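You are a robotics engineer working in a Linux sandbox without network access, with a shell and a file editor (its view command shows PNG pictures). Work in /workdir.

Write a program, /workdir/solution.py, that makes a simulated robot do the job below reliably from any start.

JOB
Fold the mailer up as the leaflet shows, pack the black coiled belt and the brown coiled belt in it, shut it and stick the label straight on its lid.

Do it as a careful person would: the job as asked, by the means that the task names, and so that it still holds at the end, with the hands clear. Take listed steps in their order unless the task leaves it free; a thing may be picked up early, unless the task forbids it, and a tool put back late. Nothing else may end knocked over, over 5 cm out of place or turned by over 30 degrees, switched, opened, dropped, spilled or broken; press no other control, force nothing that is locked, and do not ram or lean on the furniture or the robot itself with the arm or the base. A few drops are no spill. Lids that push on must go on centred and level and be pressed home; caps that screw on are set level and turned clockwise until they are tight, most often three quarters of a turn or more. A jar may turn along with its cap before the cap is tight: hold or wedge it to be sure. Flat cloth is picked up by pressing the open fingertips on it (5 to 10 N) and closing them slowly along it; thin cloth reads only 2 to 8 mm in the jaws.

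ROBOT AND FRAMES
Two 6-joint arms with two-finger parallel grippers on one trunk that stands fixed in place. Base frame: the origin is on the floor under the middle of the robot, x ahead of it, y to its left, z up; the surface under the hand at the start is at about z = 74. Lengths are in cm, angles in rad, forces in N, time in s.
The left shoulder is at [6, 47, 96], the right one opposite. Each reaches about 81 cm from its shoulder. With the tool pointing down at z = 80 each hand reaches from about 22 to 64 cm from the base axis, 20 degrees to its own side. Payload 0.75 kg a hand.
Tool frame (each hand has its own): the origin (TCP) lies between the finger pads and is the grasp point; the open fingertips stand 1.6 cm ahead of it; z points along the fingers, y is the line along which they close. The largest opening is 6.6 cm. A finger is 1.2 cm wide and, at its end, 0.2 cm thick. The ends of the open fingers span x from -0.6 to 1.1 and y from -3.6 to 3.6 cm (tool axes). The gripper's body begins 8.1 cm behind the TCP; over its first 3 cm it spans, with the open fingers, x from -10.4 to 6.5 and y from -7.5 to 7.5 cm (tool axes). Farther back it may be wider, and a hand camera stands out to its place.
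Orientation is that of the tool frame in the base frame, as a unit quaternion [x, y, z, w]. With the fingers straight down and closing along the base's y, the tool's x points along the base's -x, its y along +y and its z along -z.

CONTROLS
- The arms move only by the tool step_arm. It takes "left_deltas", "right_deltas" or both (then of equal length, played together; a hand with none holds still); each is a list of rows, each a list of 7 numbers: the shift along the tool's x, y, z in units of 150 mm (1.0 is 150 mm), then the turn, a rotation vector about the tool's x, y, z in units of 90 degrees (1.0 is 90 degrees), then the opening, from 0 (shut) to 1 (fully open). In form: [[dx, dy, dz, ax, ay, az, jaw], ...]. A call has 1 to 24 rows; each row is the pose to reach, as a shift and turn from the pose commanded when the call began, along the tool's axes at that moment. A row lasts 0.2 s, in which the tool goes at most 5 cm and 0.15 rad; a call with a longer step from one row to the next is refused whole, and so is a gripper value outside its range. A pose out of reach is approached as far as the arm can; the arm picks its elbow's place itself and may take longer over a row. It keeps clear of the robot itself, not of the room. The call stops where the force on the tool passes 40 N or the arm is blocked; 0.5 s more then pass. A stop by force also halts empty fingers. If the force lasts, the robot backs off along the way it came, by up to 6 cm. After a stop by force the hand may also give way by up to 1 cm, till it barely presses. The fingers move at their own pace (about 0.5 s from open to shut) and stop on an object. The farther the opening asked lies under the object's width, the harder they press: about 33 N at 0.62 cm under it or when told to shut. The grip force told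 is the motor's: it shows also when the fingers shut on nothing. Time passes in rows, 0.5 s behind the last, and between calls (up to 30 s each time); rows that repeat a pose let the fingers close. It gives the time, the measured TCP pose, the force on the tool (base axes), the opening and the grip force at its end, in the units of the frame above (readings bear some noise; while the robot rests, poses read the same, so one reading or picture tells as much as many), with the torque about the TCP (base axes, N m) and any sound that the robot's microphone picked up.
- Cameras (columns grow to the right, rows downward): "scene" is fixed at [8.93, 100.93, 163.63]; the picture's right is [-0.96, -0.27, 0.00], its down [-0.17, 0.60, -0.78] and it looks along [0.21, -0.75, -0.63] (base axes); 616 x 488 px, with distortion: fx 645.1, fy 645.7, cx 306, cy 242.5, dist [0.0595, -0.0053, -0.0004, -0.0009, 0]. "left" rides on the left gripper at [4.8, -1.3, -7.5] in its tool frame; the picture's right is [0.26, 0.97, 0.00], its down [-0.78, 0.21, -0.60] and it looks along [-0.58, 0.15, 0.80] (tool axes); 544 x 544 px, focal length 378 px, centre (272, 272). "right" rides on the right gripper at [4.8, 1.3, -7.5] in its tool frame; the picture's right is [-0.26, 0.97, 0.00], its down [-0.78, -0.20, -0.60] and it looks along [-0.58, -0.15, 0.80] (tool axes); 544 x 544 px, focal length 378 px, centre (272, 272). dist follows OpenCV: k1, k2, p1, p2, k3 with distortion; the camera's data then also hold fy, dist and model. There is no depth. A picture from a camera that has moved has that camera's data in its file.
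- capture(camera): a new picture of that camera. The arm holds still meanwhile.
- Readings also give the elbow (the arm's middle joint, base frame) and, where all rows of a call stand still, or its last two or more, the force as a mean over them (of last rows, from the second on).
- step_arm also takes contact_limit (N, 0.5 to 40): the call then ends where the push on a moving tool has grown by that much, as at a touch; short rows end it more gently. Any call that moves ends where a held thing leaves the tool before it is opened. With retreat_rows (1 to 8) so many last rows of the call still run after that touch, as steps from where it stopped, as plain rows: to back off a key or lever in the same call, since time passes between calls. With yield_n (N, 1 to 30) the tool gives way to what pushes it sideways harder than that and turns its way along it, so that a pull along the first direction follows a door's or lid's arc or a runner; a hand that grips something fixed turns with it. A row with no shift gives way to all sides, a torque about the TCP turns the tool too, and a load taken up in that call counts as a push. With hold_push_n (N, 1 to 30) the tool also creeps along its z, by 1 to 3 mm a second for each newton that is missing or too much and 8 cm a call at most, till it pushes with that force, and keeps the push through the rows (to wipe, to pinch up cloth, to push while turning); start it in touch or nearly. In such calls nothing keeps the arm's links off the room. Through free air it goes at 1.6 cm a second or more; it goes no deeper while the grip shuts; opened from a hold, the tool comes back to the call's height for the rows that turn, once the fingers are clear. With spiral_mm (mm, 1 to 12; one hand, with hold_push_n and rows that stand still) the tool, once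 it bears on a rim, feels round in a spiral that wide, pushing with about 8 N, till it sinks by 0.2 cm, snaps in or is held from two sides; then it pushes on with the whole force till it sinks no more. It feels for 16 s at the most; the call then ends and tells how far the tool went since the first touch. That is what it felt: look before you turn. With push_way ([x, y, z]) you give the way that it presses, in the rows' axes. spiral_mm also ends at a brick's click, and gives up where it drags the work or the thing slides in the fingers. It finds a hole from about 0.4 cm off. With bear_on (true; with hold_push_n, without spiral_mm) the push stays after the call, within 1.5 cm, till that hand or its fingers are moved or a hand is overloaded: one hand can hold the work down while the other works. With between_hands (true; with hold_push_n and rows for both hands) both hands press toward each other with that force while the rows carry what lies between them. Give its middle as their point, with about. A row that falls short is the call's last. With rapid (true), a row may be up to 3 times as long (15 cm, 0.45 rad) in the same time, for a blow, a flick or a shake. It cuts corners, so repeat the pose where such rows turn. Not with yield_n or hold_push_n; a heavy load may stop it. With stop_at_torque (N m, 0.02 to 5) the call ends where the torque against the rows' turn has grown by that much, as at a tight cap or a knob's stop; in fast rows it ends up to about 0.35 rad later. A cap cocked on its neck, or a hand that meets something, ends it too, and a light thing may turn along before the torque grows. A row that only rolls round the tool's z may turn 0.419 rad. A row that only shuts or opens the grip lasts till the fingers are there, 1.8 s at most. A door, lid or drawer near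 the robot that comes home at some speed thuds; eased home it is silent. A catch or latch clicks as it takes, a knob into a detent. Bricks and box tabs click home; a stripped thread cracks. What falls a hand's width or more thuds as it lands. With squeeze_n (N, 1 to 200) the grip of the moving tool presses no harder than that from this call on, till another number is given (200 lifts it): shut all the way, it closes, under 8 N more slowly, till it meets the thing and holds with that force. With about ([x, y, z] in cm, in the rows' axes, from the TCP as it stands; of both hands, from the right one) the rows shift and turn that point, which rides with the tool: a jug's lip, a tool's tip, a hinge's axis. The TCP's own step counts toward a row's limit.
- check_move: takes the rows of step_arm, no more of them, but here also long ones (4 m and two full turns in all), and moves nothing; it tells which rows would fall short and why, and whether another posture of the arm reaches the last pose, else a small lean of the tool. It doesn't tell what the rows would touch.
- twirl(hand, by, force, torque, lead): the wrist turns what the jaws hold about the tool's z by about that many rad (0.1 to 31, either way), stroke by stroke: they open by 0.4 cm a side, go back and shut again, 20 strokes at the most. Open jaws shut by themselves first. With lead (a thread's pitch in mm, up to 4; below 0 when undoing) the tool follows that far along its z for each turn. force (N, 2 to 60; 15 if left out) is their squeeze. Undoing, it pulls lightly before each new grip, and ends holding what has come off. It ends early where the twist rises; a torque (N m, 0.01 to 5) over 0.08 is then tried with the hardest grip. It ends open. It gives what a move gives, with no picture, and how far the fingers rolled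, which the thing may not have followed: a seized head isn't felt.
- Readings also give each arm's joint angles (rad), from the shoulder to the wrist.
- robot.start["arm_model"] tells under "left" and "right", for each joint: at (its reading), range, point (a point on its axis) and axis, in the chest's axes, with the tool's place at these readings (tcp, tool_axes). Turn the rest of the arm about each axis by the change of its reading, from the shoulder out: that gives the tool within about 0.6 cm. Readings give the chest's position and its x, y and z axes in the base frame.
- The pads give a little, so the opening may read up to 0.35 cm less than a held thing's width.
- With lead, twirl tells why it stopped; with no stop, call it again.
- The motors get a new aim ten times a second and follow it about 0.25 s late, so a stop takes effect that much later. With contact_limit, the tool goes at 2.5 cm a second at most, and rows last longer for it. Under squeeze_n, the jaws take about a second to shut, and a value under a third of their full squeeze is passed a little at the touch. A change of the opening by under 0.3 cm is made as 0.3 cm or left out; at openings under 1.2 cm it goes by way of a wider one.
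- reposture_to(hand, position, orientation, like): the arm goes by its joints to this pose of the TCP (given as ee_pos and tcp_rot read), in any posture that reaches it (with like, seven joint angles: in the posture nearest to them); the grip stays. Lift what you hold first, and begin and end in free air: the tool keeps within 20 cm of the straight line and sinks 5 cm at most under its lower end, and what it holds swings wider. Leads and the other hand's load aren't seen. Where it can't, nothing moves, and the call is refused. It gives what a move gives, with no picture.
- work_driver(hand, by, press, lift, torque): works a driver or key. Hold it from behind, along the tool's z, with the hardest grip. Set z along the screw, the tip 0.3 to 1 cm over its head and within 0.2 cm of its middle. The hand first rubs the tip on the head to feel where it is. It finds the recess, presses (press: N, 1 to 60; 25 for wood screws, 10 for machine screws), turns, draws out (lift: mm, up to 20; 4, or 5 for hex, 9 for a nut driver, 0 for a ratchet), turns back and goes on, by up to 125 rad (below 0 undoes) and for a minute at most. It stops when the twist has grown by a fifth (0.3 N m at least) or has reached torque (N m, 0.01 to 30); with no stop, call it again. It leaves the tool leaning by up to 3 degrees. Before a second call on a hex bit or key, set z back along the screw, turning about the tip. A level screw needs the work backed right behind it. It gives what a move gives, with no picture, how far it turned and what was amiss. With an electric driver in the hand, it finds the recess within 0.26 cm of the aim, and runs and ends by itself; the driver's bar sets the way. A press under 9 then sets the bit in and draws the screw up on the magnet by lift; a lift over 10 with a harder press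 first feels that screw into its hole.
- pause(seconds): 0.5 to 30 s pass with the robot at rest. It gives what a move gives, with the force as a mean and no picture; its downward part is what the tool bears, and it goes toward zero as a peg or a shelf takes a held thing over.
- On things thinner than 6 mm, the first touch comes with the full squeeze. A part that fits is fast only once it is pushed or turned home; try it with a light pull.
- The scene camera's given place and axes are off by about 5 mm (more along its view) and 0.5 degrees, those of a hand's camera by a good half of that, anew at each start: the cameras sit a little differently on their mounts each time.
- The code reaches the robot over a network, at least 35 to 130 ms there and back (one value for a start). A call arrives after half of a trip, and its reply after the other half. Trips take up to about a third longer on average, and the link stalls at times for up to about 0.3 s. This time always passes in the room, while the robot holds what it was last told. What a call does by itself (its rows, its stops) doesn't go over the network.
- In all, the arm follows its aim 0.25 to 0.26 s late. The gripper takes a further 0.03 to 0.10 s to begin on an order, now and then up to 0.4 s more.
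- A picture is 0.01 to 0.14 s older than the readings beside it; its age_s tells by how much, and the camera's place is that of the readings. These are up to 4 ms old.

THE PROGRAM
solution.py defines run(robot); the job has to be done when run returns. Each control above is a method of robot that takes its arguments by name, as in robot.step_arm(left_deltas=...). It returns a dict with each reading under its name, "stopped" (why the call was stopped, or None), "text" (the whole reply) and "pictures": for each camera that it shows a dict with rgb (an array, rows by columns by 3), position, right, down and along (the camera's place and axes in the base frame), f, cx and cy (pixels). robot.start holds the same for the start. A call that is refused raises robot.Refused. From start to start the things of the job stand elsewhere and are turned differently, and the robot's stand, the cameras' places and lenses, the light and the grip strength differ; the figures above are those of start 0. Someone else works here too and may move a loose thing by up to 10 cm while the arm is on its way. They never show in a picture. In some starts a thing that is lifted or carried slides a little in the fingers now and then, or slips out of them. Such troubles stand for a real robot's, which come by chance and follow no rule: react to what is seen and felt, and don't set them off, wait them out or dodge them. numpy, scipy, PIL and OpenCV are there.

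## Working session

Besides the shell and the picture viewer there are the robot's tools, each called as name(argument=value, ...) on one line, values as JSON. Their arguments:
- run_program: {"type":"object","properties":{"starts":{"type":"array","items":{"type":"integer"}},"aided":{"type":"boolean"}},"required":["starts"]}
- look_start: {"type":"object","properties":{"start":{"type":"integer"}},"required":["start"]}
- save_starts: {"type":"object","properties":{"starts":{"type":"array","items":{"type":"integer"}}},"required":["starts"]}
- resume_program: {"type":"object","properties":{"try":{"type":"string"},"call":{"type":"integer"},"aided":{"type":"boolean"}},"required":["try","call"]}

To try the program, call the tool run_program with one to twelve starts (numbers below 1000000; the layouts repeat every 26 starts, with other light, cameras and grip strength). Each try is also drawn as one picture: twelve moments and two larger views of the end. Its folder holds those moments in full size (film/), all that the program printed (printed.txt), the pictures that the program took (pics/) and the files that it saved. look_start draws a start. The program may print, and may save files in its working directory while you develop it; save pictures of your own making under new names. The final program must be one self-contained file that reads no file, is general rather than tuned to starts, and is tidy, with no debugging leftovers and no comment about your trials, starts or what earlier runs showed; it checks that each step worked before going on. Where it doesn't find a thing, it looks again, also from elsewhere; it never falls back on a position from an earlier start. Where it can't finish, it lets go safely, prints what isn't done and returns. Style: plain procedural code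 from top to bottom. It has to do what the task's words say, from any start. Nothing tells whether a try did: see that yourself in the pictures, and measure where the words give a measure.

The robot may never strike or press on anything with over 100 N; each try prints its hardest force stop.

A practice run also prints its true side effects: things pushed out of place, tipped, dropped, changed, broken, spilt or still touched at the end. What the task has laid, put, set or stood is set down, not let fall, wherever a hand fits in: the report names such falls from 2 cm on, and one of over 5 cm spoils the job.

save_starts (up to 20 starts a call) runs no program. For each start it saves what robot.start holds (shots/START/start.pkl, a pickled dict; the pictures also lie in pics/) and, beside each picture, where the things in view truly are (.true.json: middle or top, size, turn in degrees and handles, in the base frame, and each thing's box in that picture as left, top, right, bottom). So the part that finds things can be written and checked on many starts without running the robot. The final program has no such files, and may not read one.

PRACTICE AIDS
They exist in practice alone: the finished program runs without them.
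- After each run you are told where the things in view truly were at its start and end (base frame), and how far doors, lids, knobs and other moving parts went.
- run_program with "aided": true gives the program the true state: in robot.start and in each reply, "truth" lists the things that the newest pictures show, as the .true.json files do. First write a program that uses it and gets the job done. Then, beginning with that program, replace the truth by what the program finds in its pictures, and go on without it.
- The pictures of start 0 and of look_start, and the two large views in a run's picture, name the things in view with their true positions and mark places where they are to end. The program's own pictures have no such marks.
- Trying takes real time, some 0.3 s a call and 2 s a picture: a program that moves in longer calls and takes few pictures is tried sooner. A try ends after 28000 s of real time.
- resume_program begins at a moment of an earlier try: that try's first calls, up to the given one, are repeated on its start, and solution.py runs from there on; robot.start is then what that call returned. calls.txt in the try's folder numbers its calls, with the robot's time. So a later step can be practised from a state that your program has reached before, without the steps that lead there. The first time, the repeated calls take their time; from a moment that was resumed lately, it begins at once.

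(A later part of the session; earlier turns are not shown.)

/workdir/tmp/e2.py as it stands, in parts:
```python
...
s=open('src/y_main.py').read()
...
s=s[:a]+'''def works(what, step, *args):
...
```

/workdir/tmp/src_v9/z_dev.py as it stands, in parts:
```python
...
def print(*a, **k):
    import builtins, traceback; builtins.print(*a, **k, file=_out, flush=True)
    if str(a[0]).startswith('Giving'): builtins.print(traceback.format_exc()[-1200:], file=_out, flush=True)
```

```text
truly, at the start (base frame, cm): mailer middle [28.7, 4.7, 74.1], turned -110.0 degrees; coiled belt middle [27.4, 33.0, 74.9], turned -168.0 degrees; mailer inside top [29.1, 4.6, 74.3], turned -110.0 degrees; coiled belt middle [59.0, 10.9, 74.9], turned 33.0 degrees; label middle [38.0, -30.9, 81.5], turned -101.0 degrees; mailer left outer wall middle [32.9, 15.8, 74.1], turned to -0.0 degrees (shut 90.0, open 0.0); mailer right outer wall middle [24.6, -6.3, 74.1], turned to -0.0 degrees (shut 90.0, open 0.0); mailer left wall top middle [34.0, 18.8, 74.1], turned to -0.0 degrees (shut 90.0, open 0.0); mailer right back ear middle [32.4, -8.1, 74.1], turned to 0.0 degrees (shut 90.0, open 0.0); mailer right wall top middle [23.5, -9.4, 74.1], turned to -0.0 degrees (shut 90.0, open 0.0); mailer left front ear middle [25.0, 17.6, 74.1], turned to -0.0 degrees (shut 90.0, open 0.0); mailer left inner wall middle [35.1, 21.8, 74.1], turned to -0.0 degrees (shut 90.0, open 0.0); mailer right inner wall middle [22.4, -12.4, 74.1], turned to -0.0 degrees (shut 90.0, open 0.0); mailer left back ear middle [39.9, 12.0, 74.1], turned to 0.0 degrees (shut 90.0, open 0.0); mailer back wall middle [36.3, 1.9, 74.1], turned to -0.0 degrees (shut 90.0, open 0.0); mailer right front ear middle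 [17.5, -2.6, 74.1], turned to -0.0 degrees (shut 90.0, open 0.0)
truly, at the end (base frame, cm): label middle [42.2, 5.6, 80.0], turned -76.0 degrees; label feeder middle [42.2, -31.7, 77.7], turned -101.0 degrees; coiled belt middle [43.4, 30.8, 74.9], turned -130.0 degrees; mailer left wall top middle [39.3, 16.0, 80.0], turned to 91.3 degrees (shut 90.0, open 0.0); mailer left outer wall middle [39.2, 16.3, 77.1], turned to 89.5 degrees (shut 90.0, open 0.0); mailer left lid wing middle [39.7, 15.0, 77.7], turned to 96.9 degrees (shut 90.0, open 0.0); mailer lid middle [41.5, 7.7, 79.8], turned to 91.5 degrees (shut 90.0, open 0.0); mailer front wall middle [36.4, 6.4, 77.1], turned to 89.2 degrees (shut 90.0, open 0.0); mailer tuck flap middle [36.7, 6.5, 77.0], turned to 88.1 degrees (shut 90.0, open 0.0); mailer back wall middle [46.4, 9.0, 77.1], turned to 91.2 degrees (shut 90.0, open 0.0); floor fan vanes middle [37.6, 77.2, 99.0], turned to 0.0 degrees (shut 0.0, open 180.0); mailer right wall top middle [43.5, -0.6, 80.0], turned to 94.7 degrees (shut 90.0, open 0.0)
truly, parts that move: mailer left outer wall turns from 90 (shut) to 0 (open) degrees: -0 at the start, -0.9 to 92.6 on the way, 89.5 at the end; mailer right outer wall turns from 90 (shut) to 0 (open) degrees: -0 at the start, -11.5 to 90.5 on the way, 89.6 at the end; mailer left wall top turns from 90 (shut) to 0 (open) degrees: -0 at the start, -0.7 to 92.6 on the way, 91.3 at the end; mailer right back ear turns from 90 (shut) to 0 (open) degrees: 0 at the start, -17.1 to 152.3 on the way, 89.5 at the end; mailer right wall top turns from 90 (shut) to 0 (open) degrees: -0 at the start, -0.6 to 99 on the way, 94.7 at the end; mailer left front ear turns from 90 (shut) to 0 (open) degrees: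 -0 at the start, -27.3 to 138.3 on the way, 89.4 at the end; mailer left inner wall turns from 90 (shut) to 0 (open) degrees: -0 at the start, -0.1 to 110.8 on the way, 88 at the end; mailer right inner wall turns from 90 (shut) to 0 (open) degrees: -0 at the start, -0 to 109.1 on the way, 84.6 at the end
Trying to pack the black belt: missed the black belt
Trying to pack the black belt: the black belt has moved

start 1041: the program ran to its end; ended at 1486 s after 560 calls; force stops 0; side effects: none; picture: runs/115_start1041/film.png
truly, at the start (base frame, cm): mailer middle [37.0, -4.6, 74.1], turned -124.0 degrees; coiled belt middle [55.3, 24.9, 74.9], turned 30.0 degrees; mailer inside top [37.3, -4.8, 74.3], turned -124.0 degrees; coiled belt middle [30.1, 36.6, 74.9], turned -123.0 degrees; label middle [43.9, -31.5, 81.5], turned -128.0 degrees; mailer right outer wall middle [30.5, -14.4, 74.1], turned to -0.0 degrees (shut 90.0, open 0.0); mailer right wall top middle [28.7, -17.2, 74.1], turned to -0.0 degrees (shut 90.0, open 0.0); mailer right back ear middle [37.7, -17.9, 74.1], turned to 0.0 degrees (shut 90.0, open 0.0); mailer right front ear middle [24.4, -9.1, 74.1], turned to -0.0 degrees (shut 90.0, open 0.0); mailer right inner wall middle [26.9, -19.8, 74.1], turned to -0.0 degrees (shut 90.0, open 0.0); mailer back wall middle [43.8, -9.1, 74.1], turned to -0.0 degrees (shut 90.0, open 0.0); mailer front wall middle [30.3, -0.1, 74.1], turned to 0.0 degrees (shut 90.0, open 0.0); mailer right lid wing middle [44.9, -21.7, 74.1], turned to 0.0 degrees (shut 90.0, open 0.0); mailer lid middle [50.4, -13.5, 74.1], turned to -0.0 degrees (shut 90.0, open 0.0); coiled belt middle [43.4, 30.8, 74.9], turned -130.0 degrees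; mailer left outer wall middle [43.5, 5.2, 74.1], turned to -0.0 degrees (shut 90.0, open 0.0)
truly, at the end (base frame, cm): label middle [43.3, 6.1, 80.0], turned -76.0 degrees; coiled belt middle [43.4, 30.8, 74.9], turned -130.0 degrees; label feeder middle [47.3, -34.1, 77.7], turned -128.0 degrees; mailer left wall top middle [40.6, 16.6, 80.0], turned to 93.7 degrees (shut 90.0, open 0.0); mailer left outer wall middle [40.5, 16.9, 77.1], turned to 89.5 degrees (shut 90.0, open 0.0); mailer left inner wall middle [40.7, 16.2, 77.1], turned to 85.6 degrees (shut 90.0, open 0.0); mailer left lid wing middle [41.0, 15.5, 77.7], turned to 98.3 degrees (shut 90.0, open 0.0); mailer lid middle [42.6, 8.3, 79.8], turned to 91.5 degrees (shut 90.0, open 0.0); mailer front wall middle [37.6, 7.1, 77.1], turned to 89.3 degrees (shut 90.0, open 0.0); mailer tuck flap middle [37.8, 7.1, 77.0], turned to 88.1 degrees (shut 90.0, open 0.0); mailer back wall middle [47.5, 9.5, 77.1], turned to 91.2 degrees (shut 90.0, open 0.0); floor fan vanes middle [37.6, 77.2, 99.0], turned to 0.0 degrees (shut 0.0, open 180.0)
truly, parts that move: mailer right outer wall turns from 90 (shut) to 0 (open) degrees: -0 at the start, -8.2 to 90.5 on the way, 89.6 at the end; mailer right wall top turns from 90 (shut) to 0 (open) degrees: -0 at the start, -1.1 to 99.3 on the way, 94.8 at the end; mailer right back ear turns from 90 (shut) to 0 (open) degrees: 0 at the start, -14.2 to 152.3 on the way, 89.4 at the end; mailer right front ear turns from 90 (shut) to 0 (open) degrees: -0 at the start, -23.4 to 139.8 on the way, 89.4 at the end; mailer right inner wall turns from 90 (shut) to 0 (open) degrees: -0 at the start, -0 to 110.3 on the way, 84.5 at the end; mailer back wall turns from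 90 (shut) to 0 (open) degrees: -0 at the start, -0 to 101.7 on the way, 91.2 at the end; mailer front wall turns from 90 (shut) to 0 (open) degrees: 0 at the start, 0 to 144.8 on the way, 89.3 at the end; mailer right lid wing turns from 90 (shut) to 0 (open) degrees: 0 at the start, -1.6 to 166.1 on the way, 98.5 at the end

start 1042: the program ran to its end; ended at 1575 s after 580 calls; force stops 0; side effects: none; picture: runs/115_start1042/film.png
truly, at the start (base frame, cm): mailer middle [25.0, 2.1, 74.1], turned -92.0 degrees; coiled belt middle [50.4, 24.0, 74.9], turned 82.0 degrees; mailer inside top [25.4, 2.1, 74.3], turned -92.0 degrees; coiled belt middle [40.7, 21.7, 74.9], turned 128.0 degrees; label middle [32.5, -27.9, 81.5], turned -67.0 degrees; mailer right back ear middle [32.6, -8.9, 74.1], turned to 0.0 degrees (shut 90.0, open 0.0); mailer right lid wing middle [40.7, -8.3, 74.1], turned to 0.0 degrees (shut 90.0, open 0.0); mailer right outer wall middle [24.6, -9.7, 74.1], turned to -0.0 degrees (shut 90.0, open 0.0); mailer back wall middle [33.1, 1.8, 74.1], turned to -0.0 degrees (shut 90.0, open 0.0); mailer right wall top middle [24.5, -13.0, 74.1], turned to -0.0 degrees (shut 90.0, open 0.0); mailer lid middle [41.0, 1.6, 74.1], turned to -0.0 degrees (shut 90.0, open 0.0); mailer right inner wall middle [24.4, -16.2, 74.1], turned to -0.0 degrees (shut 90.0, open 0.0); label feeder middle [36.4, -26.2, 77.7], turned -67.0 degrees; mailer tuck flap middle [48.6, 1.3, 74.1], turned to -0.0 degrees (shut 90.0, open 0.0); mailer right front ear middle [16.7, -8.4, 74.1], turned to -0.0 degrees (shut 90.0, open 0.0); mailer left back ear middle [33.3, 12.6, 74.1], turned to 0.0 degrees (shut 90.0, open 0.0)
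truly, at the end (base frame, cm): label middle [42.2, 5.4, 80.0], turned -70.0 degrees; label feeder middle [36.4, -26.2, 77.7], turned -67.0 degrees; coiled belt middle [38.4, 35.8, 74.9], turned -130.0 degrees; mailer left wall top middle [38.8, 15.2, 80.1], turned to 85.1 degrees (shut 90.0, open 0.0); mailer left outer wall middle [38.7, 15.5, 77.1], turned to 89.5 degrees (shut 90.0, open 0.0); mailer left inner wall middle [39.0, 14.8, 77.2], turned to 94.1 degrees (shut 90.0, open 0.0); mailer left lid wing middle [39.3, 14.1, 77.7], turned to 99.2 degrees (shut 90.0, open 0.0); mailer lid middle [41.7, 7.1, 79.8], turned to 91.5 degrees (shut 90.0, open 0.0); mailer front wall middle [36.7, 5.4, 77.1], turned to 89.3 degrees (shut 90.0, open 0.0); mailer tuck flap middle [37.0, 5.5, 77.0], turned to 88.1 degrees (shut 90.0, open 0.0); mailer back wall middle [46.4, 8.8, 77.1], turned to 91.2 degrees (shut 90.0, open 0.0); mailer right wall top middle [44.4, -1.0, 80.0], turned to 94.6 degrees (shut 90.0, open 0.0)
truly, parts that move: mailer right back ear turns from 90 (shut) to 0 (open) degrees: 0 at the start, -17.9 to 153 on the way, 89.5 at the end; mailer right lid wing turns from 90 (shut) to 0 (open) degrees: 0 at the start, -2.2 to 163.3 on the way, 97 at the end; mailer right outer wall turns from 90 (shut) to 0 (open) degrees: -0 at the start, -11.4 to 90.4 on the way, 89.6 at the end; mailer back wall turns from 90 (shut) to 0 (open) degrees: -0 at the start, -0 to 144.1 on the way, 91.2 at the end; mailer right wall top turns from 90 (shut) to 0 (open) degrees: -0 at the start, -0.4 to 99.4 on the way, 94.6 at the end; mailer lid turns from 90 (shut) to 0 (open) degrees: -0 at the start, -9.1 to 91.5 on the way, 91.5 at the end; mailer right inner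 wall turns from 90 (shut) to 0 (open) degrees: -0 at the start, -0 to 110.1 on the way, 84.7 at the end; mailer tuck flap turns from 90 (shut) to 0 (open) degrees: -0 at the start, -0 to 116.2 on the way, 88.1 at the end

start 1043: the program ran to its end; ended at 1649 s after 622 calls; force stops 0; side effects: none; picture: runs/115_start1043/film.png
truly, at the start (base frame, cm): mailer middle [34.5, -0.2, 74.1], turned -122.0 degrees; coiled belt middle [57.8, 29.9, 74.9], turned -177.0 degrees; mailer inside top [34.8, -0.4, 74.3], turned -122.0 degrees; coiled belt middle [34.8, 22.9, 74.9], turned 113.0 degrees; label middle [34.4, -30.5, 81.5], turned -71.0 degrees; mailer right back ear middle [35.6, -13.5, 74.1], turned to 0.0 degrees (shut 90.0, open 0.0); mailer right outer wall middle [28.3, -10.2, 74.1], turned to -0.0 degrees (shut 90.0, open 0.0); mailer right wall top middle [26.5, -13.0, 74.1], turned to -0.0 degrees (shut 90.0, open 0.0); label feeder middle [38.5, -29.1, 77.7], turned -71.0 degrees; mailer left front ear middle [33.4, 13.2, 74.1], turned to -0.0 degrees (shut 90.0, open 0.0); mailer right inner wall middle [24.8, -15.7, 74.1], turned to -0.0 degrees (shut 90.0, open 0.0); mailer right lid wing middle [42.9, -17.0, 74.1], turned to 0.0 degrees (shut 90.0, open 0.0); mailer left outer wall middle [40.7, 9.9, 74.1], turned to -0.0 degrees (shut 90.0, open 0.0); mailer left wall top middle [42.4, 12.6, 74.1], turned to -0.0 degrees (shut 90.0, open 0.0); mailer back wall middle [41.4, -4.5, 74.1], turned to -0.0 degrees (shut 90.0, open 0.0); mailer right front ear middle [22.1, -5.1, 74.1], turned to -0.0 degrees (shut 90.0, open 0.0)
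truly, at the end (base frame, cm): label middle [43.3, 6.8, 80.0], turned -73.0 degrees; label feeder middle [38.5, -29.2, 77.7], turned -71.0 degrees; coiled belt middle [43.4, 35.8, 74.9], turned -130.0 degrees; mailer left wall top middle [40.4, 16.8, 80.0], turned to 91.1 degrees (shut 90.0, open 0.0); mailer left outer wall middle [40.3, 17.1, 77.1], turned to 89.5 degrees (shut 90.0, open 0.0); mailer left inner wall middle [40.5, 16.5, 77.2], turned to 88.2 degrees (shut 90.0, open 0.0); mailer left lid wing middle [40.8, 15.8, 77.7], turned to 97.9 degrees (shut 90.0, open 0.0); mailer lid middle [42.6, 8.6, 79.8], turned to 91.5 degrees (shut 90.0, open 0.0); mailer front wall middle [37.6, 7.3, 77.1], turned to 89.2 degrees (shut 90.0, open 0.0); mailer tuck flap middle [37.9, 7.3, 77.0], turned to 88.1 degrees (shut 90.0, open 0.0); mailer back wall middle [47.5, 9.9, 77.1], turned to 91.2 degrees (shut 90.0, open 0.0); mailer right wall top middle [44.8, 0.4, 80.0], turned to 94.7 degrees (shut 90.0, open 0.0)
truly, parts that move: mailer right back ear turns from 90 (shut) to 0 (open) degrees: 0 at the start, -17.6 to 152.2 on the way, 89.5 at the end; mailer right outer wall turns from 90 (shut) to 0 (open) degrees: -0 at the start, -10.7 to 90.4 on the way, 89.6 at the end; mailer right wall top turns from 90 (shut) to 0 (open) degrees: -0 at the start, -0.3 to 99.3 on the way, 94.7 at the end; mailer left front ear turns from 90 (shut) to 0 (open) degrees: -0 at the start, -26 to 138.8 on the way, 89.4 at the end; mailer right inner wall turns from 90 (shut) to 0 (open) degrees: -0 at the start, -0.1 to 111.3 on the way, 84.6 at the end; mailer right lid wing turns from 90 (shut) to 0 (open) degrees: 0 at the start, -2.7 to 167.1 on the way, 99.3 at the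 end; mailer left outer wall turns from 90 (shut) to 0 (open) degrees: -0 at the start, -1.9 to 91.7 on the way, 89.5 at the end; mailer left wall top turns from 90 (shut) to 0 (open) degrees: -0 at the start, -1.2 to 97.5 on the way, 91.1 at the end
Trying to put the brown belt aside: missed the brown belt
Trying to put the brown belt aside: the brown belt has moved

start 1044: the program ran to its end; ended at 1542 s after 573 calls; force stops 0; side effects: none; picture: runs/115_start1044/film.png
truly, at the start (base frame, cm): mailer middle [28.3, 7.5, 74.1], turned -107.0 degrees; coiled belt middle [52.2, 20.6, 74.9], turned 123.0 degrees; mailer inside top [28.6, 7.3, 74.3], turned -107.0 degrees; coiled belt middle [52.3, 30.2, 74.9], turned 98.0 degrees; label middle [41.1, -31.9, 81.5], turned -53.0 degrees; coiled belt middle [38.4, 35.8, 74.9], turned -130.0 degrees; mailer left inner wall middle [33.6, 24.9, 74.1], turned to -0.0 degrees (shut 90.0, open 0.0); mailer left wall top middle [32.6, 21.9, 74.1], turned to -0.0 degrees (shut 90.0, open 0.0); mailer left back ear middle [39.0, 15.4, 74.1], turned to 0.0 degrees (shut 90.0, open 0.0); mailer left outer wall middle [31.7, 18.7, 74.1], turned to -0.0 degrees (shut 90.0, open 0.0); mailer left lid wing middle [46.5, 12.2, 74.1], turned to 0.0 degrees (shut 90.0, open 0.0); mailer leaflet middle [70.1, 15.5, 87.3], turned -85.0 degrees; mailer left front ear middle [23.8, 20.0, 74.1], turned to -0.0 degrees (shut 90.0, open 0.0); mailer right wall top middle [23.9, -7.0, 74.1], turned to -0.0 degrees (shut 90.0, open 0.0); mailer right inner wall middle [22.9, -10.0, 74.1], turned to -0.0 degrees (shut 90.0, open 0.0); mailer right outer wall middle [24.8, -3.8, 74.1], turned to -0.0 degrees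 (shut 90.0, open 0.0)
truly, at the end (base frame, cm): label middle [41.4, 8.4, 80.0], turned -79.0 degrees; coiled belt middle [38.4, 35.8, 74.9], turned -130.0 degrees; mailer left wall top middle [39.2, 18.9, 80.1], turned to 89.1 degrees (shut 90.0, open 0.0); label feeder middle [44.6, -29.3, 77.7], turned -53.0 degrees; mailer left outer wall middle [39.2, 19.2, 77.1], turned to 89.5 degrees (shut 90.0, open 0.0); mailer left lid wing middle [39.6, 17.9, 77.7], turned to 97.2 degrees (shut 90.0, open 0.0); mailer lid middle [40.9, 10.6, 79.8], turned to 91.5 degrees (shut 90.0, open 0.0); mailer front wall middle [35.8, 9.5, 77.1], turned to 89.2 degrees (shut 90.0, open 0.0); mailer tuck flap middle [36.1, 9.6, 77.0], turned to 88.1 degrees (shut 90.0, open 0.0); mailer back wall middle [45.9, 11.5, 77.1], turned to 91.2 degrees (shut 90.0, open 0.0); mailer right wall top middle [42.6, 2.2, 80.0], turned to 94.8 degrees (shut 90.0, open 0.0); mailer right inner wall middle [42.5, 2.6, 77.1], turned to 84.5 degrees (shut 90.0, open 0.0); mailer right outer wall middle [42.6, 1.9, 77.1], turned to 89.6 degrees (shut 90.0, open 0.0)
truly, parts that move: mailer left inner wall turns from 90 (shut) to 0 (open) degrees: -0 at the start, -0 to 109.9 on the way, 90.2 at the end; mailer left wall top turns from 90 (shut) to 0 (open) degrees: -0 at the start, -1.2 to 91.4 on the way, 89.1 at the end; mailer left back ear turns from 90 (shut) to 0 (open) degrees: 0 at the start, -67 to 146.6 on the way, 89.5 at the end; mailer left outer wall turns from 90 (shut) to 0 (open) degrees: -0 at the start, -1.2 to 91.8 on the way, 89.5 at the end; mailer left lid wing turns from 90 (shut) to 0 (open) degrees: 0 at the start, 0 to 163.6 on the way, 97.2 at the end; mailer left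 front ear turns from 90 (shut) to 0 (open) degrees: -0 at the start, -23.2 to 139.9 on the way, 89.4 at the end; mailer right wall top turns from 90 (shut) to 0 (open) degrees: -0 at the start, -0.5 to 99.2 on the way, 94.8 at the end; mailer right inner wall turns from 90 (shut) to 0 (open) degrees: -0 at the start, -0.1 to 109.3 on the way, 84.5 at the end

start 1045: the program ran to its end; ended at 1438 s after 538 calls; force stops 0; side effects: none; picture: runs/115_start1045/film.png
truly, at the start (base frame, cm): mailer middle [34.6, -2.6, 74.1], turned -73.0 degrees; coiled belt middle [48.4, 22.2, 74.9], turned 87.0 degrees; mailer inside top [34.9, -2.5, 74.3], turned -73.0 degrees; coiled belt middle [68.5, 34.0, 74.9], turned 136.0 degrees; label middle [54.5, -35.3, 81.5], turned -95.0 degrees; mailer left inner wall middle [29.3, 14.9, 74.1], turned to -0.0 degrees (shut 90.0, open 0.0); mailer left wall top middle [30.2, 11.9, 74.1], turned to -0.0 degrees (shut 90.0, open 0.0); mailer left outer wall middle [31.2, 8.7, 74.1], turned to -0.0 degrees (shut 90.0, open 0.0); mailer left back ear middle [39.1, 10.0, 74.1], turned to 0.0 degrees (shut 90.0, open 0.0); mailer left front ear middle [23.9, 5.4, 74.1], turned to -0.0 degrees (shut 90.0, open 0.0); mailer left lid wing middle [47.1, 11.5, 74.1], turned to 0.0 degrees (shut 90.0, open 0.0); mailer front wall middle [26.8, -4.9, 74.1], turned to 0.0 degrees (shut 90.0, open 0.0); mailer right front ear middle [30.0, -15.1, 74.1], turned to -0.0 degrees (shut 90.0, open 0.0); mailer back wall middle [42.3, -0.2, 74.1], turned to -0.0 degrees (shut 90.0, open 0.0); mailer right outer wall middle [38.0, -13.9, 74.1], turned to -0.0 degrees (shut 90.0, open 0.0); coiled belt middle [48.4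, 30.8, 74.9], turned -130.0 degrees
truly, at the end (base frame, cm): label middle [43.2, 5.0, 80.0], turned -72.0 degrees; mailer left wall top middle [39.9, 15.2, 80.1], turned to 90.4 degrees (shut 90.0, open 0.0); mailer left outer wall middle [39.8, 15.5, 77.1], turned to 89.5 degrees (shut 90.0, open 0.0); coiled belt middle [48.4, 30.8, 74.9], turned -130.0 degrees; mailer left lid wing middle [40.3, 14.1, 77.7], turned to 97.6 degrees (shut 90.0, open 0.0); mailer lid middle [42.3, 7.0, 79.8], turned to 91.5 degrees (shut 90.0, open 0.0); label feeder middle [58.8, -35.7, 77.7], turned -95.0 degrees; mailer front wall middle [37.3, 5.5, 77.1], turned to 89.3 degrees (shut 90.0, open 0.0); mailer tuck flap middle [37.6, 5.6, 77.0], turned to 88.1 degrees (shut 90.0, open 0.0); mailer back wall middle [47.2, 8.4, 77.1], turned to 91.2 degrees (shut 90.0, open 0.0); floor fan vanes middle [42.6, 77.2, 99.0], turned to 0.0 degrees (shut 0.0, open 180.0); mailer right wall top middle [44.7, -1.2, 80.0], turned to 94.7 degrees (shut 90.0, open 0.0)
truly, parts that move: mailer left inner wall turns from 90 (shut) to 0 (open) degrees: -0 at the start, -0.1 to 109.9 on the way, 88.9 at the end; mailer left wall top turns from 90 (shut) to 0 (open) degrees: -0 at the start, -0.1 to 97.5 on the way, 90.4 at the end; mailer left outer wall turns from 90 (shut) to 0 (open) degrees: -0 at the start, -0.9 to 91.2 on the way, 89.5 at the end; mailer left back ear turns from 90 (shut) to 0 (open) degrees: 0 at the start, -67.4 to 145 on the way, 89.5 at the end; mailer left front ear turns from 90 (shut) to 0 (open) degrees: -0 at the start, -24.3 to 144.7 on the way, 89.4 at the end; mailer left lid wing turns from 90 (shut) to 0 (open) degrees: 0 at the start, 0 to 164.4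 on the way, 97.6 at the end; mailer front wall turns from 90 (shut) to 0 (open) degrees: 0 at the start, 0 to 145.1 on the way, 89.3 at the end; mailer right front ear turns from 90 (shut) to 0 (open) degrees: -0 at the start, -24.3 to 140.5 on the way, 89.4 at the end

start 1046: the program ran to its end; ended at 1504 s after 547 calls; force stops 0; side effects: none; picture: runs/115_start1046/film.png
truly, at the start (base frame, cm): mailer middle [38.4, -1.3, 74.1], turned -83.0 degrees; coiled belt middle [36.1, 33.1, 74.9], turned -99.0 degrees; mailer inside top [38.8, -1.2, 74.3], turned -83.0 degrees; coiled belt middle [50.4, 21.1, 74.9], turned -51.0 degrees; label middle [61.4, -34.3, 81.5], turned -121.0 degrees; mailer right wall top middle [40.2, -16.3, 74.1], turned to -0.0 degrees (shut 90.0, open 0.0); mailer right outer wall middle [39.8, -13.0, 74.1], turned to -0.0 degrees (shut 90.0, open 0.0); mailer right inner wall middle [40.5, -19.4, 74.1], turned to -0.0 degrees (shut 90.0, open 0.0); mailer right front ear middle [31.8, -12.8, 74.1], turned to -0.0 degrees (shut 90.0, open 0.0); mailer right back ear middle [47.6, -11.0, 74.1], turned to 0.0 degrees (shut 90.0, open 0.0); mailer front wall middle [30.4, -2.2, 74.1], turned to 0.0 degrees (shut 90.0, open 0.0); mailer left inner wall middle [36.4, 16.9, 74.1], turned to -0.0 degrees (shut 90.0, open 0.0); mailer back wall middle [46.5, -0.3, 74.1], turned to -0.0 degrees (shut 90.0, open 0.0); mailer left wall top middle [36.7, 13.7, 74.1], turned to -0.0 degrees (shut 90.0, open 0.0); mailer right lid wing middle [55.5, -9.2, 74.1], turned to 0.0 degrees (shut 90.0, open 0.0); mailer left outer wall middle [37.1, 10.5, 74.1], turned to -0.0 degrees (shut 90.0, open 0.0)
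truly, at the end (base frame, cm): label middle [42.3, 5.0, 80.0], turned -76.0 degrees; mailer left wall top middle [39.4, 15.4, 80.1], turned to 88.9 degrees (shut 90.0, open 0.0); mailer left outer wall middle [39.3, 15.7, 77.1], turned to 89.5 degrees (shut 90.0, open 0.0); mailer left inner wall middle [39.5, 15.0, 77.2], turned to 90.4 degrees (shut 90.0, open 0.0); coiled belt middle [48.4, 30.8, 74.9], turned -130.0 degrees; mailer left lid wing middle [39.8, 14.4, 77.7], turned to 96.3 degrees (shut 90.0, open 0.0); mailer lid middle [41.5, 7.1, 79.8], turned to 91.5 degrees (shut 90.0, open 0.0); mailer front wall middle [36.5, 5.9, 77.1], turned to 89.3 degrees (shut 90.0, open 0.0); mailer tuck flap middle [36.8, 6.0, 77.0], turned to 88.1 degrees (shut 90.0, open 0.0); mailer back wall middle [46.4, 8.4, 77.1], turned to 91.2 degrees (shut 90.0, open 0.0); mailer right wall top middle [43.6, -1.1, 80.0], turned to 94.8 degrees (shut 90.0, open 0.0); floor fan vanes middle [42.6, 77.2, 99.0], turned to 0.0 degrees (shut 0.0, open 180.0); label feeder middle [65.1, -36.5, 77.7], turned -121.0 degrees
truly, parts that move: mailer right wall top turns from 90 (shut) to 0 (open) degrees: -0 at the start, -0.6 to 99.3 on the way, 94.8 at the end; mailer right outer wall turns from 90 (shut) to 0 (open) degrees: -0 at the start, -9.6 to 90.5 on the way, 89.6 at the end; mailer right inner wall turns from 90 (shut) to 0 (open) degrees: -0 at the start, -0 to 109.8 on the way, 84.5 at the end; mailer right front ear turns from 90 (shut) to 0 (open) degrees: -0 at the start, -5.9 to 134.6 on the way, 89.4 at the end; mailer right back ear turns from 90 (shut) to 0 (open) degrees: 0 at the start, -17.4 to 152.9 on the way, 89.5 at the end; mailer front wall turns from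 90 (shut) to 0 (open) degrees: 0 at the start, 0 to 137.7 on the way, 89.3 at the end; mailer left inner wall turns from 90 (shut) to 0 (open) degrees: -0 at the start, -0.4 to 110.6 on the way, 90.4 at the end; mailer back wall turns from 90 (shut) to 0 (open) degrees: -0 at the start, -0 to 102.4 on the way, 91.2 at the end

start 1047: the program ran to its end; ended at 1445 s after 540 calls; force stops 0; side effects: none; picture: runs/115_start1047/film.png
truly, at the start (base frame, cm): mailer middle [34.3, 11.7, 74.1], turned -101.0 degrees; coiled belt middle [29.0, 36.3, 74.9], turned -64.0 degrees; mailer inside top [34.7, 11.6, 74.3], turned -101.0 degrees; coiled belt middle [28.1, 56.9, 74.9], turned -73.0 degrees; label middle [55.5, -19.9, 81.5], turned -82.0 degrees; mailer right front ear middle [24.4, 2.8, 74.1], turned to -0.0 degrees (shut 90.0, open 0.0); mailer right outer wall middle [31.9, 0.1, 74.1], turned to -0.0 degrees (shut 90.0, open 0.0); mailer right wall top middle [31.3, -3.1, 74.1], turned to -0.0 degrees (shut 90.0, open 0.0); mailer front wall middle [26.4, 13.3, 74.1], turned to 0.0 degrees (shut 90.0, open 0.0); mailer right inner wall middle [30.7, -6.2, 74.1], turned to -0.0 degrees (shut 90.0, open 0.0); mailer right back ear middle [40.0, -0.4, 74.1], turned to 0.0 degrees (shut 90.0, open 0.0); mailer back wall middle [42.2, 10.1, 74.1], turned to -0.0 degrees (shut 90.0, open 0.0); mailer left inner wall middle [37.9, 29.6, 74.1], turned to -0.0 degrees (shut 90.0, open 0.0); mailer left wall top middle [37.3, 26.5, 74.1], turned to -0.0 degrees (shut 90.0, open 0.0); mailer left front ear middle [28.6, 23.8, 74.1], turned to -0.0 degrees (shut 90.0, open 0.0); mailer left outer wall middle [36.6, 23.3, 74.1],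 turned to -0.0 degrees (shut 90.0, open 0.0)
truly, at the end (base frame, cm): label middle [42.0, 4.6, 80.0], turned -72.0 degrees; mailer left wall top middle [38.9, 14.9, 80.0], turned to 93.6 degrees (shut 90.0, open 0.0); coiled belt middle [43.4, 45.8, 74.9], turned -130.0 degrees; mailer left outer wall middle [38.8, 15.3, 77.1], turned to 89.5 degrees (shut 90.0, open 0.0); mailer left inner wall middle [39.1, 14.6, 77.1], turned to 85.7 degrees (shut 90.0, open 0.0); mailer left lid wing middle [39.4, 13.9, 77.7], turned to 98.3 degrees (shut 90.0, open 0.0); mailer lid middle [41.6, 6.9, 79.8], turned to 91.5 degrees (shut 90.0, open 0.0); mailer front wall middle [36.6, 5.2, 77.1], turned to 89.3 degrees (shut 90.0, open 0.0); mailer tuck flap middle [36.9, 5.3, 77.0], turned to 88.1 degrees (shut 90.0, open 0.0); mailer back wall middle [46.4, 8.4, 77.1], turned to 91.2 degrees (shut 90.0, open 0.0); label feeder middle [59.8, -19.2, 77.7], turned -82.0 degrees; mailer right wall top middle [44.2, -1.3, 80.0], turned to 94.7 degrees (shut 90.0, open 0.0)
truly, parts that move: mailer right front ear turns from 90 (shut) to 0 (open) degrees: -0 at the start, -25.4 to 138.4 on the way, 89.4 at the end; mailer right outer wall turns from 90 (shut) to 0 (open) degrees: -0 at the start, -8.1 to 90.4 on the way, 89.6 at the end; mailer right wall top turns from 90 (shut) to 0 (open) degrees: -0 at the start, -0.5 to 99 on the way, 94.7 at the end; mailer front wall turns from 90 (shut) to 0 (open) degrees: 0 at the start, 0 to 145.5 on the way, 89.3 at the end; mailer right inner wall turns from 90 (shut) to 0 (open) degrees: -0 at the start, -0 to 109.4 on the way, 84.6 at the end; mailer right back ear turns from 90 (shut) to 0 (open) degrees: 0 at the start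, -14.5 to 151 on the way, 89.5 at the end; mailer back wall turns from 90 (shut) to 0 (open) degrees: -0 at the start, -0 to 142.9 on the way, 91.2 at the end; mailer left inner wall turns from 90 (shut) to 0 (open) degrees: -0 at the start, -0 to 108.9 on the way, 85.7 at the end

start 1048: the program ran to its end; ended at 1465 s after 542 calls; force stops 0; side effects: none; picture: runs/115_start1048/film.png
truly, at the start (base frame, cm): mailer middle [30.3, -2.6, 74.1], turned -127.0 degrees; coiled belt middle [33.3, 37.0, 74.9], turned -69.0 degrees; mailer inside top [30.7, -2.8, 74.3], turned -127.0 degrees; coiled belt middle [54.1, 15.8, 74.9], turned 148.0 degrees; label middle [52.1, -27.5, 81.5], turned -100.0 degrees; mailer right back ear middle [30.3, -16.0, 74.1], turned to 0.0 degrees (shut 90.0, open 0.0); mailer back wall middle [36.8, -7.5, 74.1], turned to -0.0 degrees (shut 90.0, open 0.0); mailer right lid wing middle [37.3, -20.1, 74.1], turned to 0.0 degrees (shut 90.0, open 0.0); mailer right outer wall middle [23.3, -12.0, 74.1], turned to -0.0 degrees (shut 90.0, open 0.0); mailer lid middle [43.2, -12.2, 74.1], turned to -0.0 degrees (shut 90.0, open 0.0); mailer right wall top middle [21.3, -14.7, 74.1], turned to -0.0 degrees (shut 90.0, open 0.0); mailer right inner wall middle [19.4, -17.2, 74.1], turned to -0.0 degrees (shut 90.0, open 0.0); mailer right front ear middle [17.5, -6.4, 74.1], turned to -0.0 degrees (shut 90.0, open 0.0); mailer tuck flap middle [49.2, -16.8, 74.1], turned to -0.0 degrees (shut 90.0, open 0.0); mailer front wall middle [23.9, 2.3, 74.1], turned to 0.0 degrees (shut 90.0, open 0.0); mailer left back ear middle [43.2, 1.2, 74.1], turned to 0.0 degrees (shut 90.0, open 0.0)
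truly, at the end (base frame, cm): label middle [41.6, 5.1, 80.0], turned -74.0 degrees; mailer left wall top middle [38.6, 15.4, 80.1], turned to 88.4 degrees (shut 90.0, open 0.0); coiled belt middle [43.4, 25.8, 74.9], turned -130.0 degrees; mailer left outer wall middle [38.5, 15.7, 77.1], turned to 89.5 degrees (shut 90.0, open 0.0); mailer left lid wing middle [39.1, 14.3, 77.7], turned to 99.3 degrees (shut 90.0, open 0.0); mailer lid middle [40.9, 7.1, 79.8], turned to 91.5 degrees (shut 90.0, open 0.0); label feeder middle [56.3, -28.3, 77.7], turned -100.0 degrees; mailer front wall middle [35.8, 5.8, 77.1], turned to 89.2 degrees (shut 90.0, open 0.0); mailer tuck flap middle [36.1, 5.9, 77.0], turned to 88.1 degrees (shut 90.0, open 0.0); mailer back wall middle [45.8, 8.5, 77.1], turned to 91.2 degrees (shut 90.0, open 0.0); mailer right wall top middle [43.1, -1.1, 80.0], turned to 94.8 degrees (shut 90.0, open 0.0)
truly, parts that move: mailer right back ear turns from 90 (shut) to 0 (open) degrees: 0 at the start, -13.6 to 153.9 on the way, 89.5 at the end; mailer back wall turns from 90 (shut) to 0 (open) degrees: -0 at the start, -0 to 142.6 on the way, 91.2 at the end; mailer right lid wing turns from 90 (shut) to 0 (open) degrees: 0 at the start, -1.9 to 167.6 on the way, 99.6 at the end; mailer right outer wall turns from 90 (shut) to 0 (open) degrees: -0 at the start, -8.3 to 90.5 on the way, 89.6 at the end; mailer lid turns from 90 (shut) to 0 (open) degrees: -0 at the start, -10 to 91.5 on the way, 91.5 at the end; mailer right wall top turns from 90 (shut) to 0 (open) degrees: -0 at the start, -0.4 to 99.3 on the way, 94.8 at the end; mailer right inner wall turns from 90 (shut) to 0 (open) degrees: -0 at the start, -0 to 109.5 on the way, 84.5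 at the end; mailer right front ear turns from 90 (shut) to 0 (open) degrees: -0 at the start, -12.3 to 136.6 on the way, 89.4 at the end
```

```bash
cd /workdir && ls runs/115_start1025 runs/115_start1025/film | tr '\n' ' '; ls runs/115_start1025/pics | tail -5; cat dev/fp.py; python3 - <<'EOF'
import cv2,glob,numpy as np
tiles=[]
for d in sorted(glob.glob('/workdir/runs/115_*')):
    im=cv2.imread(d+'/film.png'); t=im[600:1000,60:580].copy()
    t=cv2.resize(t,(416,320),interpolation=cv2.INTER_AREA); cv2.putText(t,d[-4:],(5,20),0,0.7,(0,255,255),2); tiles.append(t)
cv2.imwrite('/workdir/tmp/s.png',np.vstack([np.hstack(tiles[i:i+3]) for i in range(0,12,3)]))
EOF
for d in runs/115_*; do echo $d $(cat $d/printed.txt | wc -l); grep -v -E "s (step_arm|capture|pause)$" $d/calls.txt | tr '\n' ';' | cut -c1-300; echo; done
```

```text
runs/115_start1025: calls.txt film film.png pics printed.txt solution.py  runs/115_start1025/film: 00_0s.png 01_43s.png 02_119s.png 03_184s.png 04_259s.png 05_368s.png 06_459s.png 07_633s.png 08_883s.png 09_1088s.png 10_1275s.png 11_1419s.png 556_left.png
587_left.json
587_left.png
589_left.json
589_left.png
"""python3 dev/fp.py RUN NAME... : pictures of a final-build run"""
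exec(open('/workdir/dev/lib.py').read())
tiles=[]
for n in sys.argv[2:]:
    f=glob.glob(rundir(sys.argv[1])+'/pics/%03d_*.png'%int(n))[0]; im=cv2.imread(f)[...,::-1]; im=np.uint8(255*(im/255.)**0.75).copy()
    cv2.putText(im,f.split('/')[-1],(4,16),0,0.6,(255,255,0),1); tiles.append(cv2.resize(im,(430,430),interpolation=cv2.INTER_AREA))
sheet(tiles,min(3,len(tiles)))
runs/115_start1025 0
46 99.1 s reposture_to;52 119.8 s reposture_to;

runs/115_start1026 0
46 98.2 s reposture_to;52 118.8 s reposture_to;282 735.2 s reposture_to;292 763.6 s reposture_to;

runs/115_start1039 1
46 104.7 s reposture_to;66 159.3 s reposture_to;

runs/115_start1040 2
46 99.8 s reposture_to;65 155.1 s reposture_to;

runs/115_start1041 0
46 98.5 s reposture_to;52 119.6 s reposture_to;

runs/115_start1042 0
46 96.7 s reposture_to;75 177.2 s reposture_to;

runs/115_start1043 2
46 95.5 s reposture_to;71 169.5 s reposture_to;

runs/115_start1044 0
46 98.4 s reposture_to;77 185.6 s reposture_to;

runs/115_start1045 0
46 98.7 s reposture_to;64 147.5 s reposture_to;

runs/115_start1046 0
46 105.9 s reposture_to;65 158.1 s reposture_to;

runs/115_start1047 0
46 99.2 s reposture_to;52 118.4 s reposture_to;

runs/115_start1048 0
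46 97.2 s reposture_to;65 148.9 s reposture_to;
```

View /workdir/tmp/s.png

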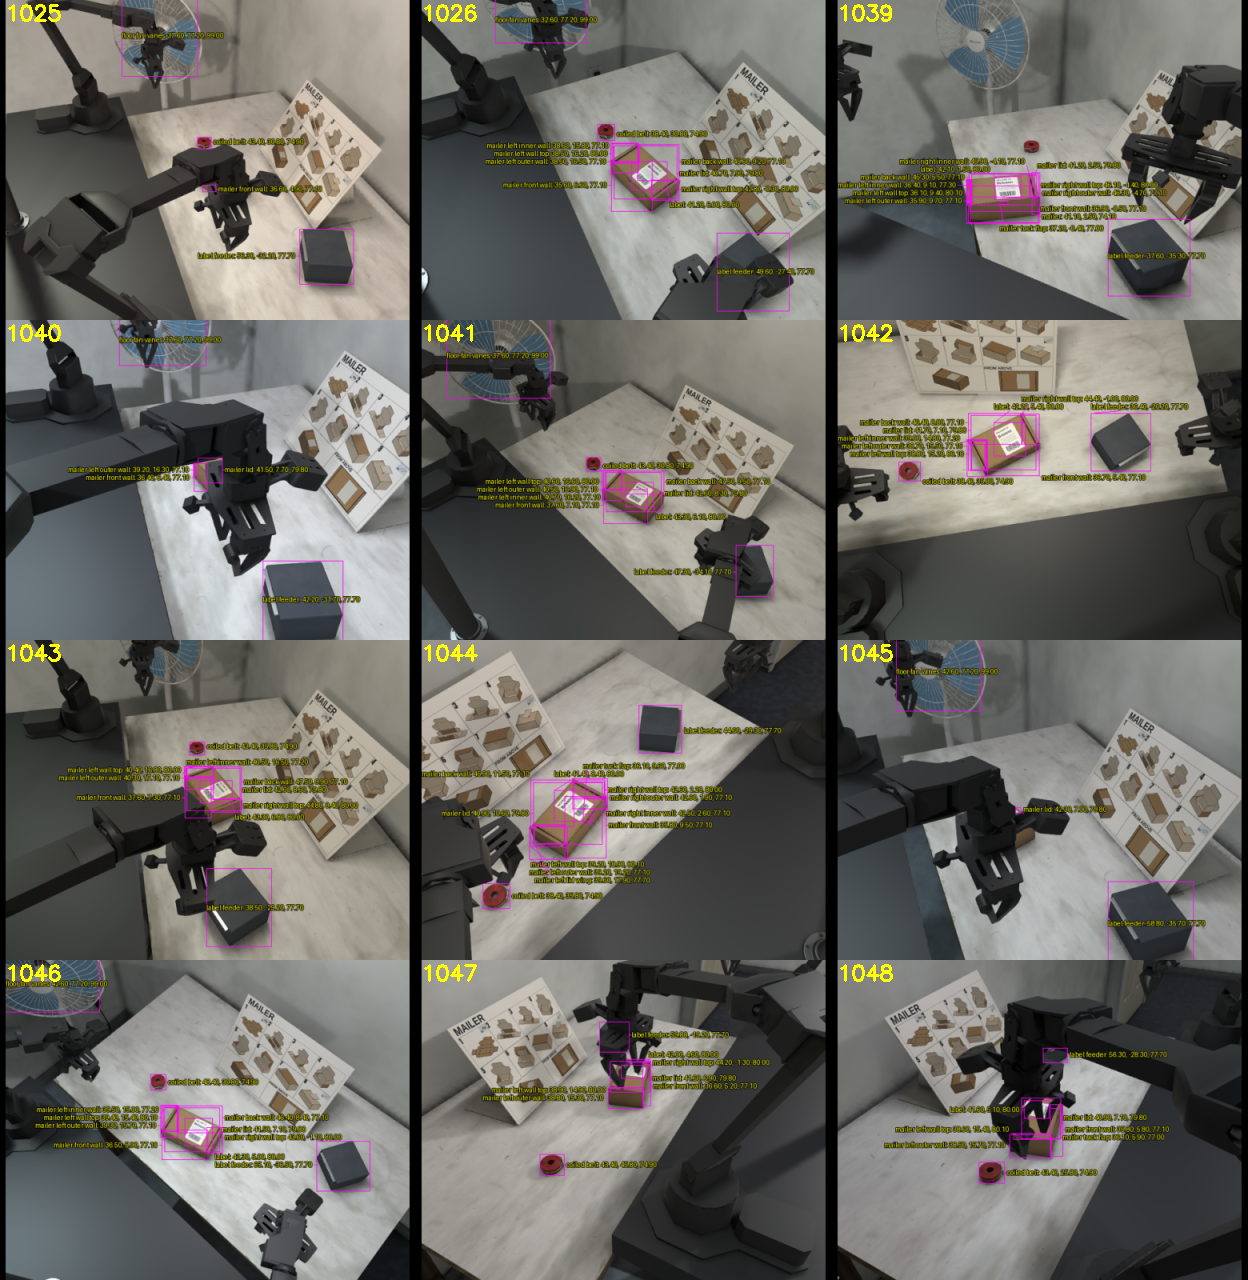

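```bash
cd /workdir && python3 - <<'EOF'
import cv2,glob,numpy as np,re
tiles=[]
for d in sorted(glob.glob('/workdir/runs/115_*')):
    fs=sorted(glob.glob(d+'/pics/*_left.png'), key=lambda f:int(f.split('/')[-1].split('_')[0]))
    im=cv2.imread(fs[-2]); im=np.uint8(255*(im/255.)**0.8)
    t=cv2.resize(im,(320,320),interpolation=cv2.INTER_AREA); cv2.putText(t,d[-4:]+' '+fs[-2].split('/')[-1][:3],(5,20),0,0.6,(0,255,255),2); tiles.append(t)
cv2.imwrite('/workdir/tmp/s.png',np.vstack([np.hstack(tiles[i:i+4]) for i in range(0,12,4)]))
tiles=[]
for d in sorted(glob.glob('/workdir/runs/115_*')):
    fs=sorted(glob.glob(d+'/pics/*.png'), key=lambda f:int(f.split('/')[-1].split('_')[0]))
    print(d[-4:], [f.split('/')[-1][:5] for f in fs[-18:]])
    im=cv2.imread(fs[-16]); im=np.uint8(255*(im/255.)**0.7)
    t=cv2.resize(im,(320,320),interpolation=cv2.INTER_AREA); cv2.putText(t,d[-4:]+' '+fs[-16].split('/')[-1][:3],(5,20),0,0.6,(0,255,255),2); tiles.append(t)
cv2.imwrite('/workdir/tmp/s2.png',np.vstack([np.hstack(tiles[i:i+4]) for i in range(0,12,4)]))
EOF
```

```text
1025 ['471_l', '473_l', '485_l', '488_l', '503_l', '505_l', '515_l', '517_l', '534_l', '537_l', '540_r', '543_r', '545_r', '547_r', '553_l', '556_l', '587_l', '589_l']
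1026 ['490_l', '492_l', '505_l', '508_l', '522_l', '524_l', '534_l', '536_l', '552_l', '555_l', '559_r', '562_r', '564_r', '566_r', '572_l', '574_l', '606_l', '608_l']
1039 ['627_r', '631_r', '643_r', '645_r', '665_l', '668_l', '687_l', '689_l', '705_l', '708_l', '711_r', '713_r', '715_r', '717_r', '723_l', '725_l', '758_l', '760_l']
1040 ['588_l', '592_l', '602_l', '605_l', '618_l', '620_l', '630_l', '632_l', '650_l', '653_l', '656_r', '659_r', '661_r', '664_r', '670_l', '672_l', '704_l', '707_l']
1041 ['496_l', '499_l', '509_l', '513_l', '527_l', '529_l', '538_l', '541_l', '557_l', '560_l', '563_r', '566_r', '568_r', '570_r', '577_l', '579_l', '611_l', '613_l']
1042 ['517_l', '519_l', '530_l', '533_l', '548_l', '550_l', '560_l', '562_l', '579_l', '582_l', '585_r', '587_r', '589_r', '591_r', '597_l', '600_l', '631_l', '633_l']
1043 ['556_l', '560_l', '570_l', '573_l', '586_l', '588_l', '598_l', '600_l', '618_l', '621_l', '624_r', '628_r', '630_r', '632_r', '638_l', '640_l', '673_l', '675_l']
1044 ['502_l', '506_l', '517_l', '520_l', '535_l', '537_l', '547_l', '550_l', '567_l', '570_l', '573_r', '576_r', '578_r', '582_r', '590_l', '593_l', '623_l', '625_l']
1045 ['473_l', '475_l', '488_l', '491_l', '505_l', '507_l', '517_l', '519_l', '535_l', '538_l', '542_r', '545_r', '547_r', '549_r', '555_l', '557_l', '588_l', '590_l']
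1046 ['481_l', '483_l', '495_l', '498_l', '512_l', '514_l', '523_l', '525_l', '544_l', '547_l', '550_r', '553_r', '555_r', '558_r', '565_l', '567_l', '598_l', '600_l']
1047 ['472_l', '474_l', '485_l', '488_l', '503_l', '505_l', '515_l', '517_l', '535_l', '538_l', '541_r', '544_r', '547_r', '549_r', '556_l', '558_l', '591_l', '593_l']
1048 ['478_l', '480_l', '493_l', '496_l', '510_l', '512_l', '522_l', '524_l', '540_l', '543_l', '546_r', '549_r', '552_r', '555_r', '561_l', '563_l', '592_l', '594_l']
```

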